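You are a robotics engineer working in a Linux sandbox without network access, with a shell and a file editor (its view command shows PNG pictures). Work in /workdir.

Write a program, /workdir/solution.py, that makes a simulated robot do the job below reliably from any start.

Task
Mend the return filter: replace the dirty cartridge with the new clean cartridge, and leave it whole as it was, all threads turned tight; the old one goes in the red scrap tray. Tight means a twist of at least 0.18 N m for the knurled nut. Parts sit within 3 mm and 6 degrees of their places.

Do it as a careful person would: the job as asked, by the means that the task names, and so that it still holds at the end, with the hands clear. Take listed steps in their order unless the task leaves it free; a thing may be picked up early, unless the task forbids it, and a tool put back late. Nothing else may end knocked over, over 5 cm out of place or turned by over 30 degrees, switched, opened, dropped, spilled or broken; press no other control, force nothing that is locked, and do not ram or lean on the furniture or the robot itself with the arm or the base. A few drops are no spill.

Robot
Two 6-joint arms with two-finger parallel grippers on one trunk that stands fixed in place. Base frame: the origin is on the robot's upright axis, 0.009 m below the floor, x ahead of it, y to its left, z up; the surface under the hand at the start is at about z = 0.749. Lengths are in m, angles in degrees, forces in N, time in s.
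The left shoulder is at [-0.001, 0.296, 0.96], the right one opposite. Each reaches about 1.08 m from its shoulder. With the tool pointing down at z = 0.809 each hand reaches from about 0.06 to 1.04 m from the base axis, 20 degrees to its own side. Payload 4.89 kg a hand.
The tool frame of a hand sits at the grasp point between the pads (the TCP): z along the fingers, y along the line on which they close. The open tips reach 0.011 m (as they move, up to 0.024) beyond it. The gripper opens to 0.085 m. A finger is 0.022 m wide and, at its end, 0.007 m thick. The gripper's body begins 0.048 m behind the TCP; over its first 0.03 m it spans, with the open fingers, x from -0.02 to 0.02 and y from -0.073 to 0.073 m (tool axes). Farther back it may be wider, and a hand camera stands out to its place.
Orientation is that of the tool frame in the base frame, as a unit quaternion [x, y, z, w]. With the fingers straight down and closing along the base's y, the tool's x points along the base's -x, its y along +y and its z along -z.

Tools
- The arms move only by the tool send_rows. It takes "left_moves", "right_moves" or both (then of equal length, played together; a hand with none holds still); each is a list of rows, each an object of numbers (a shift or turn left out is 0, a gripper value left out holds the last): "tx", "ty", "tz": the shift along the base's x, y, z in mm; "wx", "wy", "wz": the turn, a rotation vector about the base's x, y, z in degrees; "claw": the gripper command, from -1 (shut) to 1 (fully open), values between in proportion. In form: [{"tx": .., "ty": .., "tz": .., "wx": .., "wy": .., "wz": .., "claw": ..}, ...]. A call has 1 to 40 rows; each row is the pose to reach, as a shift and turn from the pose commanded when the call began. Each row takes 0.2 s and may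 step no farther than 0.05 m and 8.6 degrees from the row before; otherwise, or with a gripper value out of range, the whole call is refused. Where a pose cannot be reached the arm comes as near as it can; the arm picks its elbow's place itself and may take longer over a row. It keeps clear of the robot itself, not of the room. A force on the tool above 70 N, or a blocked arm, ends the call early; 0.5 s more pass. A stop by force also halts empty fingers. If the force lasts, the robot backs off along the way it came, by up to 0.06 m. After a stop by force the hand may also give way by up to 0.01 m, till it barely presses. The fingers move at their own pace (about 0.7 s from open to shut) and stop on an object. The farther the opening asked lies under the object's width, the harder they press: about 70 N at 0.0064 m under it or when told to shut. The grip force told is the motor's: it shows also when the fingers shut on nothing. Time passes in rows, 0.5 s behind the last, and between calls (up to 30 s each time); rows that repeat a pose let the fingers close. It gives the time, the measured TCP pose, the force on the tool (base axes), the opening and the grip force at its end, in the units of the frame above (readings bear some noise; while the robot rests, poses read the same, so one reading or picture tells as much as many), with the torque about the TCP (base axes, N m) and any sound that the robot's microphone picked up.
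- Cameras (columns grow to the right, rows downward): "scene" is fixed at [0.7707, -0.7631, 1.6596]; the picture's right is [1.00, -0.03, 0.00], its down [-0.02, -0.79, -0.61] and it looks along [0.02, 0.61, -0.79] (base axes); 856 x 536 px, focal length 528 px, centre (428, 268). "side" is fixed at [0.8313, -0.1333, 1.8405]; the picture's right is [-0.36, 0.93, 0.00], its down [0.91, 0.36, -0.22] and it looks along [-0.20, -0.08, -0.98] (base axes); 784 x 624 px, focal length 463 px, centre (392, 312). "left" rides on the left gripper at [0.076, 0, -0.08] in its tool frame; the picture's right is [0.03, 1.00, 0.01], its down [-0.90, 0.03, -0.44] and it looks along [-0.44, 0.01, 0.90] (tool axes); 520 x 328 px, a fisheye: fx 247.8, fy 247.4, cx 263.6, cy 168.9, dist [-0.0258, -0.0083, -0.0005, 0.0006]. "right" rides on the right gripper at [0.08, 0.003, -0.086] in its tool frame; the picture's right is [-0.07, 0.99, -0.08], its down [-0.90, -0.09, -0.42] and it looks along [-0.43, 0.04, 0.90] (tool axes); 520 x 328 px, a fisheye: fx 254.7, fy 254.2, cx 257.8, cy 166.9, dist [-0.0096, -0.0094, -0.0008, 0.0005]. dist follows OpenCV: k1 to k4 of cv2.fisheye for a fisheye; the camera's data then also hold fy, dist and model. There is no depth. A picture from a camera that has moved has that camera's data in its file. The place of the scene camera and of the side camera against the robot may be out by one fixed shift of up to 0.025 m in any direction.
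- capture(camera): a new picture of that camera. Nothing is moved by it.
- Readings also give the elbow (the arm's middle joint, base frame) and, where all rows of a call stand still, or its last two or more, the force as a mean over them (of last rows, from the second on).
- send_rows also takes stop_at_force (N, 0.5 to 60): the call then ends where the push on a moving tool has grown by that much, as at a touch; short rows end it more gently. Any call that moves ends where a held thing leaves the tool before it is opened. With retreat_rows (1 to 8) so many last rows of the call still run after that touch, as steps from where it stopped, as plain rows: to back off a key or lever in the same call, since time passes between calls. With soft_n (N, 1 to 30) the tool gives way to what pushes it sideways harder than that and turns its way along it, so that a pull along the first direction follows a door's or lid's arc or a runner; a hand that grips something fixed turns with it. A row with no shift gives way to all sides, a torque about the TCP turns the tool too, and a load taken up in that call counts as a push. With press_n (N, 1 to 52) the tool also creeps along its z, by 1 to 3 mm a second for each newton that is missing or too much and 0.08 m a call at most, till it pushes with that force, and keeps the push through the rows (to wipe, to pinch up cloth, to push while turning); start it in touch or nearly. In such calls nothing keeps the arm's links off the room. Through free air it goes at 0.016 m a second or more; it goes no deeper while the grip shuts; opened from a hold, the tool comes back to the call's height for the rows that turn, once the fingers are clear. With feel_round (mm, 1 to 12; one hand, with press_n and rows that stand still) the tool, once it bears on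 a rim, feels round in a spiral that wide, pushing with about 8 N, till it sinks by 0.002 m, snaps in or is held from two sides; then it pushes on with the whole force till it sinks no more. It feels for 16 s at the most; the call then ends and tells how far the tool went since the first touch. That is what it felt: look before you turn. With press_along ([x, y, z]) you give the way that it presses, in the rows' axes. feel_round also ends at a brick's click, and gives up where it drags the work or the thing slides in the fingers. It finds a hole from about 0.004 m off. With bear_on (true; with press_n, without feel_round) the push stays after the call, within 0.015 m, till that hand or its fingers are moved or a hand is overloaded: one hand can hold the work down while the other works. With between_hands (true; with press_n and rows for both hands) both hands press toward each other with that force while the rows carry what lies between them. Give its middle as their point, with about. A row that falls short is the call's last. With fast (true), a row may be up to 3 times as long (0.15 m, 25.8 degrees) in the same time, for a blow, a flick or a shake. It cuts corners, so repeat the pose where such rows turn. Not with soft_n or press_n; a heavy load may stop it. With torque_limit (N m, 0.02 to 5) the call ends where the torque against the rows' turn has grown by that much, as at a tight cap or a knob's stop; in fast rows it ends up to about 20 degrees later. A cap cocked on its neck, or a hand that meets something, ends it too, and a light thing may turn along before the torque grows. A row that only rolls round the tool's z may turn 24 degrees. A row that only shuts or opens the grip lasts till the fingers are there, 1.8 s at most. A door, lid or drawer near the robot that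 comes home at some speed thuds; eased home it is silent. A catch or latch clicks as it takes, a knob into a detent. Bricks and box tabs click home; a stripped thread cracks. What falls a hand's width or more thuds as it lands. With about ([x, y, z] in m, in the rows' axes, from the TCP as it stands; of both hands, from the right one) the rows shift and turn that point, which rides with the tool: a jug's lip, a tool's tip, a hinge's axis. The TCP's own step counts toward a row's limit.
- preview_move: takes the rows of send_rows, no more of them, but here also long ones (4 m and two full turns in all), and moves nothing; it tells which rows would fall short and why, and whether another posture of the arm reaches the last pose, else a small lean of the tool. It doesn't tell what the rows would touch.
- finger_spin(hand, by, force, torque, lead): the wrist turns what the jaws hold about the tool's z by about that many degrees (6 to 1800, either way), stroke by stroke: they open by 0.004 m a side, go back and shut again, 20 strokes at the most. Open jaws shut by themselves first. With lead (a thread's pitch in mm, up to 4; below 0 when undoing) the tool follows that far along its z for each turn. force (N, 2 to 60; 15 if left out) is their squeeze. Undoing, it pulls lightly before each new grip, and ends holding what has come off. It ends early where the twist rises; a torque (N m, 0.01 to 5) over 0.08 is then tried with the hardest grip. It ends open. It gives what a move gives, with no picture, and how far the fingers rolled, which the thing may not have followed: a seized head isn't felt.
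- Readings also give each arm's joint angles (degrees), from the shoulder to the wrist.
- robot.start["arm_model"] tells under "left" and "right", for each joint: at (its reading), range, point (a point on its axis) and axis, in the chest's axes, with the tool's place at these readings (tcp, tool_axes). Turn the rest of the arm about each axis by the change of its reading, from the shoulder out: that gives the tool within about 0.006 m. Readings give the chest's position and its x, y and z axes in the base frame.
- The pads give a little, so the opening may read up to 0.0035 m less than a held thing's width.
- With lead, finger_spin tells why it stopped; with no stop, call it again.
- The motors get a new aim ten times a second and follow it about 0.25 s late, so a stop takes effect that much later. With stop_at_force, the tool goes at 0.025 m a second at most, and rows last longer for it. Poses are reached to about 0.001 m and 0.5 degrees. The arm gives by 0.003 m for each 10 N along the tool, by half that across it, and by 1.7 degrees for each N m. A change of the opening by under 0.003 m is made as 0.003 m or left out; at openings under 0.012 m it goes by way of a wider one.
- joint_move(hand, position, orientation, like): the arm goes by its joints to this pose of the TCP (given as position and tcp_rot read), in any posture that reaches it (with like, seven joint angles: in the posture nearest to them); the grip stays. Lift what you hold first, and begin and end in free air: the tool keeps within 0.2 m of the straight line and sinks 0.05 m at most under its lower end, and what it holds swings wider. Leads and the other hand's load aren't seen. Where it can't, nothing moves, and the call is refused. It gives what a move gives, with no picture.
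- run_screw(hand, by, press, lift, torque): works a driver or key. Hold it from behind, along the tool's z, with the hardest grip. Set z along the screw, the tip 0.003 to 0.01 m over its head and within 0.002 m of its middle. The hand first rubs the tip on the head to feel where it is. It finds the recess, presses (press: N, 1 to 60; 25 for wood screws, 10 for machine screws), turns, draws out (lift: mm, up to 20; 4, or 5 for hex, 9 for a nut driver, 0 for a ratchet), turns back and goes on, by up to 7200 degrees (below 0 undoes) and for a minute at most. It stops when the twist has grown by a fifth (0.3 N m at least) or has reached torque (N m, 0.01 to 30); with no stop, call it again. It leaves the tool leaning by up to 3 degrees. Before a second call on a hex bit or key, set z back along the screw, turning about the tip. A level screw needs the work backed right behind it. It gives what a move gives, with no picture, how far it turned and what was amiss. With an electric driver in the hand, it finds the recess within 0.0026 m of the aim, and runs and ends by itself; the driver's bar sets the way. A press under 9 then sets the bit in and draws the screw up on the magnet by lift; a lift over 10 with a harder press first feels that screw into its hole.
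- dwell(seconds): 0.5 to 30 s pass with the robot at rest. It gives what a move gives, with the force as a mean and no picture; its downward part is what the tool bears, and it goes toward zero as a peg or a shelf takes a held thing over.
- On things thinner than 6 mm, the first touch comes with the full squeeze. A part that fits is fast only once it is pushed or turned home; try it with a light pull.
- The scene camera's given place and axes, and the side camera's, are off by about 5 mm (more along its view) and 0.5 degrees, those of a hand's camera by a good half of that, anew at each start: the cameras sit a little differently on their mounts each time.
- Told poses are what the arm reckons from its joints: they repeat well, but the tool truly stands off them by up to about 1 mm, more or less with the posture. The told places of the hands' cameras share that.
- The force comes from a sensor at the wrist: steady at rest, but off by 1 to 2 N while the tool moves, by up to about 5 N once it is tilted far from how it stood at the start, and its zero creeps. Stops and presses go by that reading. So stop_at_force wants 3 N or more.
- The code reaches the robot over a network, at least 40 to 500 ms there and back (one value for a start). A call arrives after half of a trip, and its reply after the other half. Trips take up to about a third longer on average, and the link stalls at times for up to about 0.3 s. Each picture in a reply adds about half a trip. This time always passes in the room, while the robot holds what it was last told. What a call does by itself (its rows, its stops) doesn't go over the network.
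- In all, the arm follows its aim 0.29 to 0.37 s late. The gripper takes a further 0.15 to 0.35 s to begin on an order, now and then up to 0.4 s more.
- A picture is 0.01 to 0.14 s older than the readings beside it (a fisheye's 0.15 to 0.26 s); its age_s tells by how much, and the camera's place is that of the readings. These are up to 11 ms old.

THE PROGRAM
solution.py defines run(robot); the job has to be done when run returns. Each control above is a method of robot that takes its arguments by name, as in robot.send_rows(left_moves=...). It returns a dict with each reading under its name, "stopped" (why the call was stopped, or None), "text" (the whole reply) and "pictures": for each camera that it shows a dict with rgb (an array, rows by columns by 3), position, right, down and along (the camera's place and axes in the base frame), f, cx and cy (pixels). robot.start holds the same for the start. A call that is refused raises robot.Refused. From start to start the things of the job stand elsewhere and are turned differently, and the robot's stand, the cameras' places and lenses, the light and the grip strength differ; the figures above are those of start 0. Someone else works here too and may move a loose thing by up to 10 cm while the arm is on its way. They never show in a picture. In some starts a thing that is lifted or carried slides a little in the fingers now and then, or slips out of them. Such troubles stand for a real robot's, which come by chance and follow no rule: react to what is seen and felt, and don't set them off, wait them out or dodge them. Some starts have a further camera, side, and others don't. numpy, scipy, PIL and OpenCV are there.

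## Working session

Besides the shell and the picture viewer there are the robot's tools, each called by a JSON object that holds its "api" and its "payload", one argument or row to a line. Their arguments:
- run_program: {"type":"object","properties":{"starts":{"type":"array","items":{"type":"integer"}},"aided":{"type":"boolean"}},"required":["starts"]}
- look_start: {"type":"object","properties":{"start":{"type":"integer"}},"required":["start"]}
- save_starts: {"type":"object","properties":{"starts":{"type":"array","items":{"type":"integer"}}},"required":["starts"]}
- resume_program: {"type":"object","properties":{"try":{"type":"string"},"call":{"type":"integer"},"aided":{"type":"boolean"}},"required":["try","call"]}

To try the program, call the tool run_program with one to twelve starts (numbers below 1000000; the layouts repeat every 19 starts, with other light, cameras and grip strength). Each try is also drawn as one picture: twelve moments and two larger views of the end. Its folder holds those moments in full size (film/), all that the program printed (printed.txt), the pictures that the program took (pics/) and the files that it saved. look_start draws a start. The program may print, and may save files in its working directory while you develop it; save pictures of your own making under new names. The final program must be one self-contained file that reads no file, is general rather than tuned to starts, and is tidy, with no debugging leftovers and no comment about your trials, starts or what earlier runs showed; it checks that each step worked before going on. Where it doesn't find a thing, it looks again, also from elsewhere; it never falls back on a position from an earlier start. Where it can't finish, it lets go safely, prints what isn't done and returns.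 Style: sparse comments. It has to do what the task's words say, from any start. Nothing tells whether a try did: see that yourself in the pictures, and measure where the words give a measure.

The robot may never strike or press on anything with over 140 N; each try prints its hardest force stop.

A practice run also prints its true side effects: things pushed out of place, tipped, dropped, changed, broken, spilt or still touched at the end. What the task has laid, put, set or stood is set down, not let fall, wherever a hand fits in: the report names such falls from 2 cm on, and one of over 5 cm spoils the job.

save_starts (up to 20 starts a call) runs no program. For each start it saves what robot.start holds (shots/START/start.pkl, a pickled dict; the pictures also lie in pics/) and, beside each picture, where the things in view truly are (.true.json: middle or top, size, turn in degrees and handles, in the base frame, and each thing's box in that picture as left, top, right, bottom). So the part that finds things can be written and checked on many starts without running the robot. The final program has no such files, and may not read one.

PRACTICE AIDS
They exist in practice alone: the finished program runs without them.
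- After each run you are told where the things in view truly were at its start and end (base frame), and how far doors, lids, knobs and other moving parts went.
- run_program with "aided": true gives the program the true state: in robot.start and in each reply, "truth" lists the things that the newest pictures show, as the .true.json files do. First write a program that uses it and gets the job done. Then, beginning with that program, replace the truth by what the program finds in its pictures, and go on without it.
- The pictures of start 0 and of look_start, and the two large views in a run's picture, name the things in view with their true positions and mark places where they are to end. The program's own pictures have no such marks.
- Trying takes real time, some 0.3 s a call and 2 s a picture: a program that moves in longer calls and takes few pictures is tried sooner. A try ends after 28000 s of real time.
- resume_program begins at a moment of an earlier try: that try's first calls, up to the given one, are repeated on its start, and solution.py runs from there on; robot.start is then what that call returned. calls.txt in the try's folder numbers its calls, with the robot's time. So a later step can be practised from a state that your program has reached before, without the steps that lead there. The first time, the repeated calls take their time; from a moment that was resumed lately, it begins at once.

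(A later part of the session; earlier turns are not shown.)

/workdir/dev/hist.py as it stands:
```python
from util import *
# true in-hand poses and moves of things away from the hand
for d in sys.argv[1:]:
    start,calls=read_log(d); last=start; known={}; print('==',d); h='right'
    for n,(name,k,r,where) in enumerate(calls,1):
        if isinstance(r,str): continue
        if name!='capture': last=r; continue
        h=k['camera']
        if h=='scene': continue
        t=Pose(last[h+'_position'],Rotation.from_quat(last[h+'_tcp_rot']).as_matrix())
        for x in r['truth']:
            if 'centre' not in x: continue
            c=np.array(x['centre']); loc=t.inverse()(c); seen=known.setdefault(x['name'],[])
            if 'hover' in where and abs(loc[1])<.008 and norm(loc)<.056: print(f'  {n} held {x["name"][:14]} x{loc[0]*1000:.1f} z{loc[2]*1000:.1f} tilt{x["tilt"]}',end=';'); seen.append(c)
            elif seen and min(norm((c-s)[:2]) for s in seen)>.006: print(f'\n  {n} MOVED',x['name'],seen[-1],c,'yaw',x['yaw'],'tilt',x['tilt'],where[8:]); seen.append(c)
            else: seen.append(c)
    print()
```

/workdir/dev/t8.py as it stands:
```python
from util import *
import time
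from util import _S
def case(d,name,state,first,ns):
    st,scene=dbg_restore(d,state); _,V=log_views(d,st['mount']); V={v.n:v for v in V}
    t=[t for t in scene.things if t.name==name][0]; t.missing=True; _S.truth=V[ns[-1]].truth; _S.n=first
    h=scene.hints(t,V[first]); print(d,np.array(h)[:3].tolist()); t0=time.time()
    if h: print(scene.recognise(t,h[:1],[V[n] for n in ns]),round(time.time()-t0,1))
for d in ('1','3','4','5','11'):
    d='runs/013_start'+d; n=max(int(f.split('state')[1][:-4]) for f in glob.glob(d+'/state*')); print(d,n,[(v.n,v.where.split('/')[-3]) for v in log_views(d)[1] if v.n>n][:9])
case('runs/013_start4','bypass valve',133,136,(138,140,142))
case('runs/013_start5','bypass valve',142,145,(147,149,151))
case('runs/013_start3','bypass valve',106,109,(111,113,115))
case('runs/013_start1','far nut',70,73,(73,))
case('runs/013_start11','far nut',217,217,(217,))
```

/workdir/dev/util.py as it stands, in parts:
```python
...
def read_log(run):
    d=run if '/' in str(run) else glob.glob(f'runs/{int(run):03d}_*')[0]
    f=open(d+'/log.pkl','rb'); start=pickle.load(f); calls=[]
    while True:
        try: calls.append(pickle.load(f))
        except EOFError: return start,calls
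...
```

```bash
cd /workdir && ls runs/013_start2 | head -50; cat runs/013_start2/dbg.txt | cut -c1-220 | head -330
```

```text
board.pkl
calls.txt
dbg.txt
film
film.png
log.pkl
pics
printed.txt
solution.py
state100.pkl
state114.pkl
state129.pkl
state143.pkl
state157.pkl
state176.pkl
state37.pkl
state54.pkl
state71.pkl
state86.pkl
#25 calibrated [0.7459 -0.1708 0.7493] -42.62 0.9956 [1.8 1.1 -2 -1.5 -2.5 -5.9] 31
#31 tray 1017 -393.2 123.6 139.9 47.41 0.9742
#37 recognise clean cartridge [0.9268 -0.2694 0.7833] yaw -42.6 tilt 0 0.7831 0.9956 | err [-0.2  0.6  0.3] true yaw -43.0 tilt 0
#37 ===== unscrew near nut
#39 confirm filter bowl [0.7468 -0.1711 0.7878] yaw -42.5 tilt 0 0.7307 1 | err [ 0.8 -0.1  0.8] true yaw -43.0 tilt 0
#39 seated near nut [0.6991 -0.1274 0.8247] yaw -42.5 tilt 0 0.7805 [0.032 -0.26 -0.89] 7.531e-15 | err [ 0.1  0.6 -0.3] true yaw -43.0 tilt 0
#42    reply t 147.3 by:-1800 lead:-1.25 [0.6982 -0.1277 0.8533] w 0.0367 F [-0.4, 0.1, 0.0] 
#43    reply t 211.3 by:-1800 lead:-1.25 [0.6980 -0.1270 0.8572] w 0.0375 F [-0.9, -0.1, 0.1] 
#44    reply t 277.9 by:-1800 lead:-1.25 [0.6984 -0.1276 0.8609] w 0.0375 F [-0.5, -0.5, -0.3] 
#45    reply t 325.9 by:-1800 lead:-1.25 [0.6986 -0.1277 0.8676] w 0.0253 F [-0.4, -0.4, -0.1] it has come off its thread and is still held
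#45 take near nut 0.0253 0.02519 [-0.00017 0 0.033]
#49 held near nut [0.7706 -0.0402 0.7743] yaw 169.4 tilt 1 0.5427 [-0.55 2.3e-14 3.8] 0.8695 | err [-0.4  0.8  0.3] true yaw 170.0 tilt 1
#51 lowered near nut [0.19 -0.64 -0.36]
#54 confirm near nut [0.7708 -0.0412 0.7576] yaw 169.4 tilt 0 0.8208 0.7955 | err [-0.2  0.8  0.6] true yaw 170.0 tilt 0
#54 ===== unscrew far nut
#57 confirm filter bowl [0.7454 -0.1711 0.7878] yaw -42.5 tilt 0 0.7738 1 | err [-0.6 -0.1  0.8] true yaw -43.0 tilt 0
#57 seated far nut [0.7930 -0.2147 0.8270] yaw -42.5 tilt 0 0.7861 [-0.012 0.018 1.4] 7.053e-15 | err [ 0.   0.3 -0. ] true yaw -129.0 tilt 0
#60    reply t 423 by:-1800 lead:-1.25 [0.7930 -0.2146 0.8561] w 0.0375 F [-0.5, -0.1, -0.7] 
#61    reply t 490.1 by:-1800 lead:-1.25 [0.7931 -0.2141 0.8591] w 0.0375 F [-0.5, -1.0, -0.1] 
#62    reply t 523.4 by:-1800 lead:-1.25 [0.7932 -0.2139 0.8650] w 0.0253 F [-0.5, -0.9, -0.5] it has come off its thread and is still held
#62 take far nut 0.0253 0.02519 [-0.00025 0 0.034]
#66 held far nut [0.6965 -0.0109 0.7764] yaw 157.0 tilt 1 0.5969 [-0.2 -3.8e-14 1.4] 0.9336 | err [-1.5  1.1 -0.6] true yaw 70.0 tilt 1
#68 lowered far nut [0.11 -0.053 0.63]
#71 confirm far nut [0.6957 -0.0113 0.7576] yaw 157.0 tilt 0 0.7884 0.8058 | err [-1.3  0.7  0.6] true yaw 71.0 tilt 0
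#71 ===== lay_aside cover
#74 confirm filter bowl [0.7455 -0.1707 0.7878] yaw -42.7 tilt 0 0.8257 1 | err [-0.5  0.3  0.8] true yaw -43.0 tilt 0
#74 seated cover [0.7455 -0.1707 0.8408] yaw -42.7 tilt 0 0.7829 [-0.0014 0.3 -0.47] 0.01838 | err [-0.5  0.3 -0.2] true yaw -43.0 tilt 0
#77 take cover 0.0232 0.0235 [-9.6e-05 0 0.076]
#81 held cover [0.8907 -0.1157 0.7997] yaw -43.0 tilt 0 0.7387 [0.13 1.7e-14 0.49] 0.1153 | err [-0.3  0.3 -0.3] true yaw -43.0 tilt 0
#83 lowered cover [0.51 0.38 0.54]
#86 confirm cover [0.8910 -0.1159 0.7809] yaw -42.6 tilt 0 0.8109 0.9725 | err [-0.   1.1 -0.1] true yaw -43.0 tilt 0
#86 ===== lay_aside bypass valve
#88 confirm filter bowl [0.7455 -0.1708 0.7878] yaw -42.7 tilt 0 0.8657 1 | err [-0.5  0.2  0.8] true yaw -43.0 tilt 0
#88 seated bypass valve [0.7455 -0.1708 0.8378] yaw -44.7 tilt 0 0.6436 [-0.04 0.29 0.054] -2.065 | err [-0.5  0.2  0.8] true yaw -43.0 tilt 0
#91 take bypass valve 0.0232 0.0235 [-0.00058 0 0.038]
#95 held bypass valve [0.7553 0.0339 0.7810] yaw -44.4 tilt 4 0.725 [0.16 -6.5e-14 0.77] 3.911 | err [-0.7 -0.1 -1. ] true yaw -44.0 tilt 0
#97 lowered bypass valve [-0.046 0.042 -0.23]
#100 confirm bypass valve [0.7557 0.0345 0.7620] yaw -44.2 tilt 0 0.7942 0.8146 | err [-0.3  0.5  0. ] true yaw -44.0 tilt 0
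#100 ===== scrap dirty cartridge
#100 leans -40:0.053 -35:0.045 -30:0.039 -25:0.035 -20:0.032 -15:0.03 -10:0.027 -5:0.029 5:0.028 10:0.027 15:0.03 20:0.032 25:0.035 30:0.039 35:0.045 40:0.053
#102 confirm filter bowl [0.7455 -0.1707 0.7878] yaw -42.6 tilt 0 0.836 1 | err [-0.5  0.3  0.8] true yaw -43.0 tilt 0
#102 seated dirty cartridge [0.7455 -0.1707 0.8007] yaw -42.6 tilt 0 0.7835 [-0.055 0.07 -0.12] 1.429e-14 | err [-0.5  0.3  0.7] true yaw -43.0 tilt 0
#105 take dirty cartridge 0.0428 0.04261 [-0.01 0 0.071]
#109 held dirty cartridge [0.9814 -0.3892 0.8315] yaw -120.0 tilt 2 0.7243 [-0.67 -1.9e-14 0.75] -1.582 | err [-0.6 -0.2 -0.5] true yaw -120.0 tilt 0
#109 confirm scrap tray [1.0152 -0.3947 0.7643] yaw 47.3 tilt 0 0.8887 0.8143 | err [-1.8 -0.7  0.3] true yaw -43.0 tilt 0
#111 lowered dirty cartridge [0.15 -0.29 0.22]
#114 confirm dirty cartridge [0.9820 -0.3891 0.7873] yaw -120.0 tilt 0 0.7224 0.9465 | err [0.  0.9 0.3] true yaw -121.0 tilt 0
#114 ===== fit clean cartridge
#116 confirm clean cartridge [0.9267 -0.2694 0.7833] yaw -42.6 tilt 0 0.7397 0.9822 | err [-0.3  0.6  0.3] true yaw -43.0 tilt 0
#120 take clean cartridge 0.0428 0.04261 [-0.00053 0 0.071]
#123 held clean cartridge [0.7455 -0.1705 0.8683] yaw -42.5 tilt 1 0.6587 [0.58 -2.7e-14 -0.3] 1.473 | err [-0.5  0.5  0.3] true yaw -42.0 tilt 0
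#123 confirm filter bowl [0.7452 -0.1703 0.7878] yaw -42.6 tilt 0 0.8485 1 | err [-0.8  0.7  0.8] true yaw -43.0 tilt 0
#126 lowered clean cartridge [0.41 -0.17 -0.12]
#129 confirm filter bowl [0.7457 -0.1708 0.7878] yaw -42.7 tilt 0 0.8547 1 | err [-0.3  0.2  0.8] true yaw -43.0 tilt 0
#129 seated clean cartridge [0.7457 -0.1708 0.8003] yaw -42.7 tilt 0 0.8557 [-0.097 0.49 -0.58] 9.598e-15 | err [-0.3  0.2  0.3] true yaw -43.0 tilt 0
#129 ===== fit bypass valve
#131 confirm bypass valve [0.7557 0.0345 0.7620] yaw -44.1 tilt 0 0.78 0.822 | err [-0.3  0.5  0. ] true yaw -44.0 tilt 0
#135 take bypass valve 0.0232 0.0235 [0.00029 0 0.038]
#138 held bypass valve [0.7467 -0.1713 0.8705] yaw -42.5 tilt 4 0.7675 [-0.76 -1e-14 1.8] 4.052 | err [-0.3 -0.3 -1.5] true yaw -42.0 tilt 0
#138 confirm filter bowl [0.7454 -0.1709 0.7878] yaw -42.4 tilt 0 0.8428 1 | err [-0.6  0.1  0.8] true yaw -43.0 tilt 0
#140 lowered bypass valve [0.19 0.24 0.032]
#143 confirm filter bowl [0.7456 -0.1709 0.7878] yaw -42.7 tilt 0 0.8617 1 | err [-0.4  0.1  0.8] true yaw -43.0 tilt 0
#143 seated bypass valve [0.7456 -0.1709 0.8379] yaw -42.4 tilt 0 0.6647 [0.0059 0.045 0.11] 0.2809 | err [-0.4  0.1  0.9] true yaw -42.0 tilt 0
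#143 ===== fit cover
#145 confirm cover [0.8913 -0.1156 0.7809] yaw -42.6 tilt 0 0.8208 0.9689 | err [ 0.3  1.4 -0.1] true yaw -43.0 tilt 0
#149 take cover 0.0232 0.0235 [-0.00038 0 0.076]
#152 held cover [0.7455 -0.1710 0.9071] yaw -43.0 tilt 0 0.7502 [0.32 -1.2e-13 0.35] 0.07374 | err [-0.5  1.   0.1] true yaw -43.0 tilt 0
#152 confirm filter bowl [0.7452 -0.1711 0.7878] yaw -42.7 tilt 0 0.8649 1 | err [-0.8 -0.1  0.8] true yaw -43.0 tilt 0
#154 lowered cover [0.63 0.42 -0.035]
#157 confirm filter bowl [0.7451 -0.1709 0.7878] yaw -42.6 tilt 0 0.8543 1 | err [-0.9  0.1  0.8] true yaw -43.0 tilt 0
#157 seated cover [0.7451 -0.1709 0.8409] yaw -42.9 tilt 0 0.7553 [0.0079 0.48 -0.35] -0.2836 | err [-0.9  0.1 -0.1] true yaw -42.0 tilt 0
#157 ===== screw_on near nut
#159 confirm near nut [0.7706 -0.0417 0.7576] yaw 169.4 tilt 0 0.7622 0.803 | err [-0.4  0.3  0.6] true yaw 170.0 tilt 0
#163 take near nut 0.0253 0.02519 [9.8e-06 2.8e-35 0.033]
#166 held near nut [0.6971 -0.1259 0.8591] yaw -42.7 tilt 1 0.6253 [-1.6 -2.9e-14 0.6] -0.958 | err [-0.9  2.1 -0.9] true yaw -42.0 tilt 0
#166 confirm filter bowl [0.7456 -0.1709 0.7878] yaw -42.6 tilt 0 0.8055 1 | err [-0.4  0.1  0.8] true yaw -43.0 tilt 0
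#171 lowered near nut [0.2 -0.44 -0.46]
#172    reply t 793.2 by:1800 lead:1.25 torque:0.33 [0.6975 -0.1277 0.8554] w 0.038 F [-0.5, -0.4, 0.1] 
#173    reply t 864.7 by:1800 lead:1.25 torque:0.33 [0.6993 -0.1270 0.8536] w 0.038 F [-0.7, -0.5, 0.0] 
#174    reply t 927.1 by:1800 lead:1.25 torque:0.33 [0.6980 -0.1266 0.8537] w 0.038 F [-1.1, 0.0, 0.1] the twist at the wrist rose to the torque asked for
#176 confirm filter bowl [0.7450 -0.1704 0.7878] yaw -42.9 tilt 0 0.7521 1 | err [-0.   0.6  0.8] true yaw -43.0 tilt 0
#176 seated near nut [0.6976 -0.1265 0.8269] yaw -42.9 tilt 0 0.7141 [0.23 -0.036 1.3] 4.746e-15 | err [-1.4  0.5  1.9] true yaw -121.0 tilt 0
#176 ===== screw_on far nut
#178 confirm far nut [0.6961 -0.0114 0.7576] yaw 157.0 tilt 0 0.8025 0.8212 | err [-0.9  0.6  0.6] true yaw 71.0 tilt 0
#181 take far nut 0.0253 0.02519 [-0.00013 -6.5e-36 0.033]
#184 held far nut [0.7919 -0.2134 0.8594] yaw -43.0 tilt 1 0.6719 [-0.2 -1.5e-14 0.37] -0.6714 | err [-0.1  1.6  0.4] true yaw -129.0 tilt 0
#184 confirm filter bowl [0.7446 -0.1699 0.7878] yaw -43.0 tilt 0 0.6574 1 | err [-0.4  1.1  0.8] true yaw -43.0 tilt 0
#189 lowered far nut [-0.054 -0.32 -0.16]
#190    reply t 1024 by:1800 lead:1.25 torque:0.33 [0.7911 -0.2150 0.8568] w 0.038 F [-0.8, -0.2, 0.4] 
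#191    reply t 1092 by:1800 lead:1.25 torque:0.33 [0.7915 -0.2144 0.8547] w 0.038 F [-1.0, -0.9, -0.1] 
#192    reply t 1143 by:1800 lead:1.25 torque:0.33 [0.7914 -0.2142 0.8541] w 0.038 F [-0.7, -0.6, -0.1] the twist at the wrist rose to the torque asked for
#194 confirm filter bowl [0.7448 -0.1704 0.7878] yaw -43.2 tilt 0 0.7714 1 | err [-0.2  0.6  0.8] true yaw -43.0 tilt 0
#194 seated far nut [0.7918 -0.2147 0.8251] yaw -43.2 tilt 0 0.7858 [0.028 0.058 -0.45] -5.586e-15 | err [-0.2  0.3  0.1] true yaw 159.0 tilt 0
```

```bash
cd /workdir && sed -i 's/^import time$/import time\nfrom util import _S/' dev/t8.py && cd dev && timeout 550 python3 t8.py 2>&1 | cut -c1-260
```

```text
runs/013_start1 70 [(73, 'outlooks'), (75, 'find'), (77, 'find'), (79, 'find'), (81, 'outlooks'), (83, 'find'), (85, 'find'), (87, 'find'), (89, 'outlooks')]
runs/013_start3 106 [(109, 'outlooks'), (111, 'find'), (113, 'find'), (115, 'find'), (117, 'outlooks'), (119, 'outlooks'), (121, 'outlooks'), (123, 'outlooks')]
runs/013_start4 133 [(136, 'outlooks'), (138, 'find'), (140, 'find'), (142, 'find'), (144, 'outlooks'), (146, 'outlooks'), (148, 'outlooks'), (150, 'outlooks')]
runs/013_start5 153 [(156, 'outlooks'), (158, 'find'), (160, 'find'), (162, 'find'), (164, 'outlooks'), (166, 'outlooks'), (168, 'outlooks'), (170, 'outlooks')]
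runs/013_start11 217 [(219, 'outlooks'), (221, 'find'), (223, 'find'), (225, 'find'), (227, 'outlooks'), (229, 'find'), (231, 'find'), (233, 'find'), (235, 'outlooks')]
runs/013_start4 [[0.8795870114678066, 0.04589565069876769, 0.7543591512895828]]
#136 fits 100:0.66 100:0.65 54:0.46 54:0.46 54:0.44 180:0.42 180:0.41 180:0.41 0:0.41 100:0.40 0:0.38 0:0.37
#136 free bypass valve [0.8813 0.0448 0.7551] yaw -130.5 tilt 102 0.6809 | err [ 0.3 -0.2 -0.9] true yaw 70.0 tilt 102
#136 plausible bypass valve [0.8809 0.0451 0.7558] yaw -129.9 tilt 100 0.6581 [0.81 0.052] | err [-0.1  0.1 -0.2] true yaw 70.0 tilt 102
True 1.5
runs/013_start5 [[0.8056728566715557, -0.049620177003983953, 0.7505364775306017], [0.8071943304417174, -0.048930020045325595, 0.7505364775306017]]
#145 fits 54:0.66 54:0.65 54:0.64 0:0.51 100:0.49 0:0.47 180:0.47 0:0.47 180:0.47 180:0.47 100:0.45 100:0.41
#145 free bypass valve [0.8070 -0.0474 0.7501] yaw 15.0 tilt 58 0.7622 | err [-0.   0.6 -1.9] true yaw 99.0 tilt 54
#145 plausible bypass valve [0.8070 -0.0474 0.7501] yaw 15.0 tilt 58 0.7622 [0.68 0.0096] | err [-0.   0.6 -1.9] true yaw 99.0 tilt 54
True 1.4
runs/013_start3 [[0.6578195751088007, -0.08043509888163966, 0.7643202649827687], [0.6580454200632567, -0.08038282854358769, 0.7643202649827687]]
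#109 fits 0:0.82 0:0.82 0:0.76 54:0.55 54:0.52 180:0.50 54:0.50 180:0.48 180:0.48 100:0.43 100:0.42 100:0.42
#109 free bypass valve [0.6585 -0.0806 0.7642] yaw 17.0 tilt 0 0.8268 | err [-0.5 -0.6  0.2] true yaw -42.0 tilt 0
#109 plausible bypass valve [0.6585 -0.0806 0.7643] yaw 16.4 tilt 0 0.8236 [0.49 0.0027] | err [-0.5 -0.6  0.3] true yaw -42.0 tilt 0
True 1.4
runs/013_start1 [[0.8533079935234116, -0.18693199116893228, 0.7583624350641625], [0.847068220316484, -0.18735741630507693, 0.7583624350641625]]
#73 fits 180:0.76 45:0.75 0:0.71 45:0.68 90:0.63 45:0.63 90:0.61 90:0.53
#73 free far nut [0.8545 -0.1867 0.7421] yaw -0.6 tilt 13 0.7912 | err [  1.5   0.3 -16.9] true yaw -48.0 tilt 180
#73 plausible far nut [0.8516 -0.1871 0.7584] yaw 0.0 tilt 180 0.7609 [0.44 0.22] | err [-1.4 -0.1 -0.6] true yaw -48.0 tilt 180
True 0.3
runs/013_start11 [[0.8189930022248975, -0.16972307580636803, 0.7579414598334309]]
#217 fits 0:0.88 45:0.66 180:0.65 90:0.64 45:0.62 90:0.61 45:0.59 90:0.59
#217 free far nut [0.8075 -0.1971 0.7592] yaw -0.2 tilt 3 0.9406 | err [ -6.5 -21.1   2.2] true yaw 90.0 tilt 180
#217 plausible far nut [0.8081 -0.1963 0.7579] yaw 0.0 tilt 0 0.88 [0.026 0] | err [ -5.9 -20.3   0.9] true yaw 90.0 tilt 180
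False 0.3
```

View /workdir/runs/013_start2/film.png

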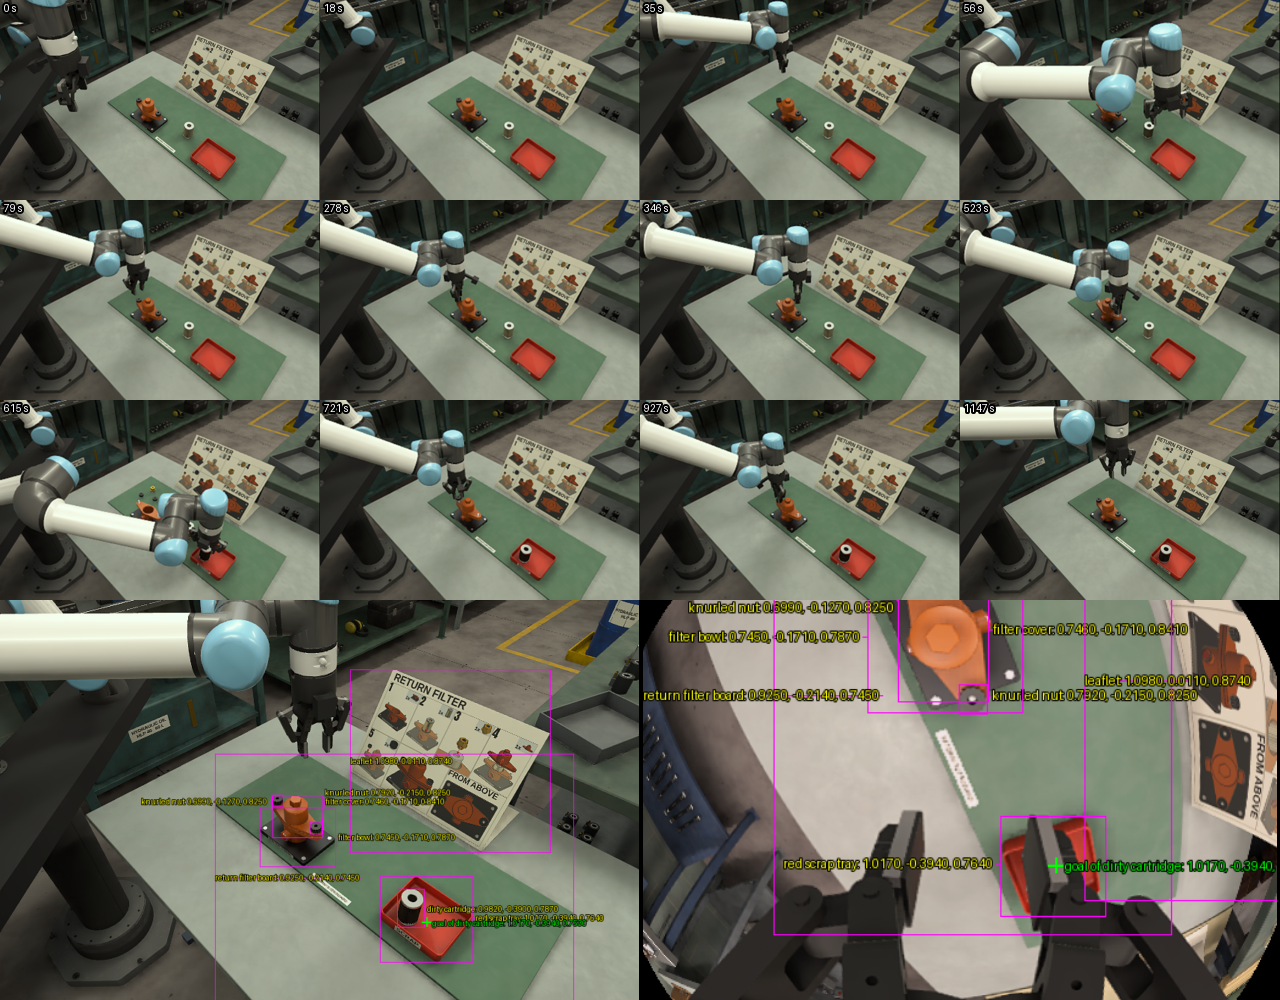

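```bash
cd /workdir/dev && cat > t9.py <<'E'
from util import *
for d in ('012_start0','013_start2','013_start6','013_start11','013_start4'):
    start,calls=read_log('runs/'+d); print(d); last=start
    for n,(name,k,r,where) in enumerate(calls,1):
        if name=='finger_spin' and not isinstance(r,str):
            h=k['hand']
            extra=[l for l in r['text'].split('\n') if not l.startswith(('left','right','chest','t:','truth'))]
            print(n,k['by'],round(r['t']-last['t']),np.round((np.array(r[h+'_position'])-last[h+'_position'])*1000,1),'q7',last[h+'_joint angles'][-1],r[h+'_joint angles'][-1],'w',r[h+'_gripper_width'],str(extra)[:200])
        if name!='capture' and not isinstance(r,str): last=r
print([k for k in r.keys()], [ (k,v) for k,v in calls[41][2].items() if k not in('text','truth','pictures')])
E
python3 t9.py | cut -c1-900; python3 hist.py runs/012_start0 runs/013_start{1,2,3,4,5,6,11}
```

```text
012_start0
43 -1800 69 [0.6 0.  3.7] q7 59.6 -150.3 w 0.038 ['fingers rolled: -930.0', 'strokes: 6']
44 -1800 64 [-0.8 -0.3  2.9] q7 -150.3 -150.8 w 0.038 ['fingers rolled: -720.0', 'strokes: 5']
45 -1800 18 [ 0.1 -0.3  5.9] q7 -150.8 -150.7 w 0.0253 ['fingers rolled: -180.0', 'strokes: 2', 'stopped: it has come off its thread and is still held']
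60 -1800 69 [-1.   1.   4.7] q7 50.9 -149.3 w 0.038 ['fingers rolled: -920.0', 'strokes: 6']
61 -1800 63 [0.1 0.3 3.2] q7 -149.3 -149.3 w 0.0376 ['fingers rolled: -720.0', 'strokes: 5']
62 -1800 47 [ 1.2 -0.6  7. ] q7 -149.3 -149.8 w 0.0253 ['fingers rolled: -540.0', 'strokes: 4', 'stopped: it has come off its thread and is still held']
176 1800 66 [ 0.2  0.3 -2.7] q7 -90.3 149.7 w 0.038 ['fingers rolled: 1140.0', 'strokes: 7']
177 1800 65 [-0.8  0.5 -2.7] q7 149.7 150.6 w 0.038 ['fingers rolled: 900.0', 'strokes: 6']
178 1800 35 [ 0.6 -0.6 -0.4] q7 150.6 -6.2 w 0.038 ['fingers rolled: 182.0', 'strokes: 4', 'stopped: the twist at the wrist rose to the torque asked for']
195 1800 67 [-0.5  0.7 -3.6] q7 -114.4 156.0 w 0.038 ['fingers rolled: 1170.0', 'strokes: 7']
196 1800 64 [ 0.4  0.1 -2.6] q7 156.0 156.3 w 0.0376 ['fingers rolled: 900.0', 'strokes: 6']
197 1800 26 [-1.1 -0.5 -0.6] q7 156.3 83.0 w 0.0369 ['fingers rolled: 126.0', 'strokes: 3', 'stopped: the twist at the wrist rose to the torque asked for']
013_start2
42 -1800 65 [-0.7 -0.3  3.7] q7 56.2 -154.5 w 0.0367 ['fingers rolled: -751.0', 'strokes: 6']
43 -1800 64 [-0.2  0.7  3.9] q7 -154.5 -154.0 w 0.0375 ['fingers rolled: -720.0', 'strokes: 5']
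44 -1800 67 [ 0.4 -0.6  3.7] q7 -154.0 -155.7 w 0.0375 ['fingers rolled: -720.0', 'strokes: 5']
45 -1800 48 [ 0.2 -0.1  6.7] q7 -155.7 -155.7 w 0.0253 ['fingers rolled: -540.0', 'strokes: 4', 'stopped: it has come off its thread and is still held']
60 -1800 71 [ 0.1 -0.1  3.9] q7 47.9 -151.8 w 0.0375 ['fingers rolled: -920.0', 'strokes: 6']
61 -1800 67 [0.1 0.5 3. ] q7 -151.8 -151.1 w 0.0375 ['fingers rolled: -720.0', 'strokes: 5']
62 -1800 33 [0.1 0.2 5.9] q7 -151.1 -151.3 w 0.0253 ['fingers rolled: -360.0', 'strokes: 3', 'stopped: it has come off its thread and is still held']
172 1800 68 [-0.7 -0.1 -3.1] q7 -93.8 146.7 w 0.038 ['fingers rolled: 1140.0', 'strokes: 7']
173 1800 72 [ 1.8  0.7 -1.8] q7 146.7 146.9 w 0.038 ['fingers rolled: 900.0', 'strokes: 6']
174 1800 62 [-1.3  0.4  0.1] q7 146.9 -15.7 w 0.038 ['fingers rolled: 541.0', 'strokes: 6', 'stopped: the twist at the wrist rose to the torque asked for']
190 1800 69 [-0.8 -0.6 -2.4] q7 -116.4 152.8 w 0.038 ['fingers rolled: 1170.0', 'strokes: 7']
191 1800 67 [ 0.4  0.6 -2.1] q7 152.8 152.2 w 0.038 ['fingers rolled: 900.0', 'strokes: 6']
192 1800 51 [-0.1  0.2 -0.6] q7 152.2 70.9 w 0.038 ['fingers rolled: 483.0', 'strokes: 5', 'stopped: the twist at the wrist rose to the torque asked for']
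013_start6
49 -1800 71 [0.  0.1 3.9] q7 51.5 -148.3 w 0.0384 ['fingers rolled: -920.0', 'strokes: 6']
50 -1800 62 [0.2 0.4 7.6] q7 -148.3 -148.3 w 0.026 ['fingers rolled: -720.0', 'strokes: 5', 'stopped: it has come off its thread and is still held']
66 -1800 70 [-0.3  1.3  3.6] q7 43.6 -146.2 w 0.0388 ['fingers rolled: -910.0', 'strokes: 6']
67 -1800 63 [ 0.4 -0.6  3.7] q7 -146.2 -146.0 w 0.0388 ['fingers rolled: -720.0', 'strokes: 5']
68 -1800 34 [ 0.2 -0.3  5.9] q7 -146.0 -156.1 w 0.026 ['fingers rolled: -370.0', 'strokes: 3', 'stopped: it has come off its thread and is still held']
182 1800 68 [ 0.1 -0.1 -2.9] q7 -113.4 146.1 w 0.0388 ['fingers rolled: 1160.0', 'strokes: 7']
183 1800 67 [-0.7  0.  -2. ] q7 146.1 146.0 w 0.0388 ['fingers rolled: 900.0', 'strokes: 6']
184 1800 26 [0.  0.1 0.2] q7 146.0 50.8 w 0.0384 ['fingers rolled: 132.0', 'strokes: 3', 'stopped: the twist at the wrist rose to the torque asked for']
202 1800 67 [-0.2  0.1 -3. ] q7 -121.3 148.2 w 0.0384 ['fingers rolled: 1170.0', 'strokes: 7']
203 1800 66 [ 0.   0.4 -1.6] q7 148.2 148.0 w 0.0384 ['fingers rolled: 900.0', 'strokes: 6']
204 1800 26 [-0.3 -0.2 -0.5] q7 148.0 40.7 w 0.0388 ['fingers rolled: 127.0', 'strokes: 3', 'stopped: the twist at the wrist rose to the torque asked for']
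013_start11
53 -1800 70 [ 0.  -0.1  4.4] q7 3.9 -156.6 w 0.0381 ['fingers rolled: -880.0', 'strokes: 6']
54 -1800 63 [ 0.4 -0.3  8.4] q7 -156.6 -147.9 w 0.0255 ['fingers rolled: -710.0', 'strokes: 5', 'stopped: it has come off its thread and is still held']
68 -1800 77 [-0.4 -0.9  3.9] q7 3.1 -147.4 w 0.0372 ['fingers rolled: -871.0', 'strokes: 7']
69 -1800 66 [0.2 0.4 3.9] q7 -147.4 -148.2 w 0.0381 ['fingers rolled: -720.0', 'strokes: 5']
70 -1800 48 [ 0.4 -0.1  6.7] q7 -148.2 -149.0 w 0.0255 ['fingers rolled: -540.0', 'strokes: 4', 'stopped: it has come off its thread and is still held']
191 1800 64 [-1.8 -2.8 -2.1] q7 154.0 153.5 w 0.0381 ['fingers rolled: 900.0', 'strokes: 6']
192 1800 68 [-0.6  0.5 -2.7] q7 153.5 153.8 w 0.0381 ['fingers rolled: 900.0', 'strokes: 6']
193 1800 51 [ 0.1 -0.4 -1.6] q7 153.8 -4.3 w 0.0381 ['fingers rolled: 434.0', 'strokes: 5', 'stopped: the twist at the wrist rose to the torque asked for']
211 1800 18 [-0.4 -0.4 -2.7] q7 153.5 -26.6 w 0.0 ['fingers rolled: 0.0', 'strokes: 0', 'stopped: the grip shut on nothing']
212 1800 2 [0. 0. 0.] q7 -26.6 -26.6 w 0.0 ['fingers rolled: 0.0', 'strokes: 0', 'stopped: the jaws are shut, and hold nothing']
213 1800 2 [0. 0. 0.] q7 -26.6 -26.6 w 0.0 ['fingers rolled: 0.0', 'strokes: 0', 'stopped: the jaws are shut, and hold nothing']
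214 1800 2 [0. 0. 0.] q7 -26.6 -26.6 w 0.0 ['fingers rolled: 0.0', 'strokes: 0', 'stopped: the jaws are shut, and hold nothing']
215 1800 2 [0. 0. 0.] q7 -26.6 -26.6 w 0.0 ['fingers rolled: 0.0', 'strokes: 0', 'stopped: the jaws are shut, and hold nothing']
013_start4
42 -1800 69 [-0.2 -0.4  4.3] q7 24.3 154.7 w 0.036 ['fingers rolled: -850.0', 'strokes: 6']
43 -1800 64 [0.2 0.2 4.3] q7 154.7 154.8 w 0.036 ['fingers rolled: -720.0', 'strokes: 5']
44 -1800 47 [-0.3  0.   7.2] q7 154.8 155.4 w 0.0256 ['fingers rolled: -540.0', 'strokes: 4', 'stopped: it has come off its thread and is still held']
59 -1800 70 [0.1 1.1 3.8] q7 20.6 150.6 w 0.0376 ['fingers rolled: -850.0', 'strokes: 6']
60 -1800 61 [-0.2 -0.7  7.4] q7 150.6 150.9 w 0.0256 ['fingers rolled: -720.0', 'strokes: 5', 'stopped: it has come off its thread and is still held']
['stopped', 'text', 't', 'left_position', 'left_tcp_rot', 'left_ft_force', 'left_moment', 'left_gripper_width', 'left_finger_force', 'left_joint angles', 'left_elbow', 'right_position', 'right_tcp_rot', 'right_ft_force', 'right_moment', 'right_gripper_width', 'right_finger_force', 'right_joint angles', 'right_elbow', "left joints allow a turn about the tool's z of", 'chest position', 'chest axes', 'truth', 'pictures'] [('stopped', None), ('t', 158.6), ('left_position', [0.6375, 0.0575, 0.8464]), ('left_tcp_rot', [0.919, -0.393, -0.002, -0.005]), ('left_ft_force', [-0.2, -0.1, 0.4]), ('left_mean force', [-0.46, -0.29, 0.49]), ('left_moment', [0.04, -0.02, -0.02]), ('left_gripper_width', 0.036), ('left_finger_force', 0.1), ('left_joint angles', [21.0, 35.1, 0.0, 88.8, 123.8, 90.6, 154.7]), ('left_elbow', [0.286, 0.326, 1.3081]), ('right_position', [0.42, -0.4201, 1.1987]), ('right_tcp_rot'
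== runs/012_start0

  4 MOVED knurled nut [ 0.696 -0.14   0.835] [ 0.784 -0.235  0.834] yaw 86.0 tilt 0 survey/look_over/look
  49 held knurled nut x0.3 z25.1 tilt1;  66 held knurled nut x-0.7 z26.4 tilt1;  85 held filter cover x-0.3 z44.0 tilt0;  100 held bypass valve x0.6 z26.0 tilt1;  114 held dirty cartridg x-2.1 z38.3 tilt1;  127 held clean cartridg x-0.1 z37.8 tilt1;  145 held bypass valve x-0.3 z25.1 tilt0;  158 held filter cover x-0.4 z43.9 tilt0;  173 held knurled nut x-0.3 z25.1 tilt0;  192 held knurled nut x-0.8 z24.9 tilt0;
== runs/013_start1

  4 MOVED knurled nut [ 0.699 -0.187  0.827] [ 0.797 -0.269  0.828] yaw 136.0 tilt 0 survey/look_over/look
  53 held knurled nut x0.3 z26.1 tilt1;
  73 MOVED knurled nut [ 0.774 -0.099  0.759] [ 0.853 -0.187  0.759] yaw -48.0 tilt 180 attempt/find/outlooks/look_at/look

== runs/013_start2

  4 MOVED knurled nut [ 0.699 -0.128  0.825] [ 0.793 -0.215  0.827] yaw -129.0 tilt 0 survey/look_over/look
  49 held knurled nut x-0.2 z29.0 tilt1;  66 held knurled nut x1.4 z26.0 tilt1;  81 held filter cover x-0.4 z45.0 tilt0;  95 held bypass valve x-0.9 z25.0 tilt0;  109 held dirty cartridg x-4.6 z37.6 tilt0;  123 held clean cartridg x-0.6 z37.3 tilt0;  138 held bypass valve x-0.5 z26.1 tilt0;  152 held filter cover x-1.1 z44.7 tilt0;  166 held knurled nut x0.6 z24.1 tilt0;  184 held knurled nut x1.1 z25.5 tilt0;
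== runs/013_start3

  4 MOVED knurled nut [ 0.707 -0.14   0.826] [ 0.799 -0.221  0.826] yaw -82.0 tilt 0 survey/look_over/look
  50 held knurled nut x-0.1 z26.3 tilt1;  69 held knurled nut x0.5 z25.3 tilt2;  87 held filter cover x0.4 z42.9 tilt0;  101 held bypass valve x-0.0 z25.6 tilt0;
== runs/013_start4

  4 MOVED knurled nut [0.637 0.058 0.819] [0.766 0.066 0.821] yaw -142.0 tilt 0 survey/look_over/look
  48 held knurled nut x-1.2 z26.3 tilt1;  64 held knurled nut x-0.3 z24.8 tilt2;  78 held filter cover x0.2 z44.6 tilt0;  92 held bypass valve x1.2 z24.7 tilt0;  108 held dirty cartridg x-17.0 z32.5 tilt0;  122 held clean cartridg x0.1 z36.7 tilt1;
  136 MOVED bypass valve [0.815 0.088 0.755] [0.881 0.045 0.756] yaw 70.0 tilt 102 attempt/find/outlooks/look_at/look

== runs/013_start5

  4 MOVED knurled nut [ 0.715 -0.091  0.815] [ 0.809 -0.177  0.815] yaw 50.0 tilt 0 survey/look_over/look
  51 held knurled nut x-0.7 z23.4 tilt0;  72 held knurled nut x0.3 z23.5 tilt1;  87 held filter cover x-0.2 z43.2 tilt0;  101 held bypass valve x-0.5 z25.0 tilt1;  116 held dirty cartridg x-4.6 z37.4 tilt1;  129 held clean cartridg x-0.0 z39.6 tilt1;
  145 MOVED bypass valve [0.758 0.086 0.751] [ 0.807 -0.048  0.752] yaw 99.0 tilt 54 attempt/find/outlooks/look_at/look

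== runs/013_start6

  4 MOVED knurled nut [ 0.686 -0.137  0.827] [ 0.789 -0.219  0.826] yaw -108.0 tilt 0 survey/look_over/look

  4 MOVED motor oil bottle [ 0.598 -0.367  0.852] [0.669 0.342 0.852] yaw -132.0 tilt 0 survey/look_over/look
  54 held knurled nut x-0.4 z27.1 tilt0;  72 held knurled nut x-0.6 z26.3 tilt1;  89 held filter cover x-0.4 z46.0 tilt0;  103 held bypass valve x1.3 z26.5 tilt0;  117 held dirty cartridg x-6.9 z38.5 tilt1;  131 held clean cartridg x-0.3 z38.4 tilt1;  145 held bypass valve x-0.1 z25.9 tilt0;  162 held filter cover x0.3 z45.5 tilt0;  179 held knurled nut x-0.8 z26.3 tilt1;  197 held knurled nut x-0.6 z26.2 tilt1;
== runs/013_start11

  4 MOVED knurled nut [ 0.652 -0.213  0.828] [ 0.782 -0.206  0.826] yaw 3.0 tilt 0 survey/look_over/look
  58 held knurled nut x-0.4 z27.0 tilt1;  74 held knurled nut x-0.8 z27.0 tilt1;  88 held filter cover x-0.5 z45.4 tilt0;  103 held bypass valve x0.6 z27.4 tilt0;  119 held dirty cartridg x-18.7 z33.6 tilt0;  132 held clean cartridg x-0.1 z37.8 tilt0;  149 held bypass valve x-0.5 z26.7 tilt1;  170 held filter cover x0.4 z44.2 tilt1;  186 held knurled nut x-0.4 z26.2 tilt1;  204 held knurled nut x0.7 z25.6 tilt0;
  217 MOVED knurled nut [ 0.653 -0.213  0.826] [ 0.814 -0.176  0.757] yaw 90.0 tilt 180 attempt/screw_on/regard/look
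```

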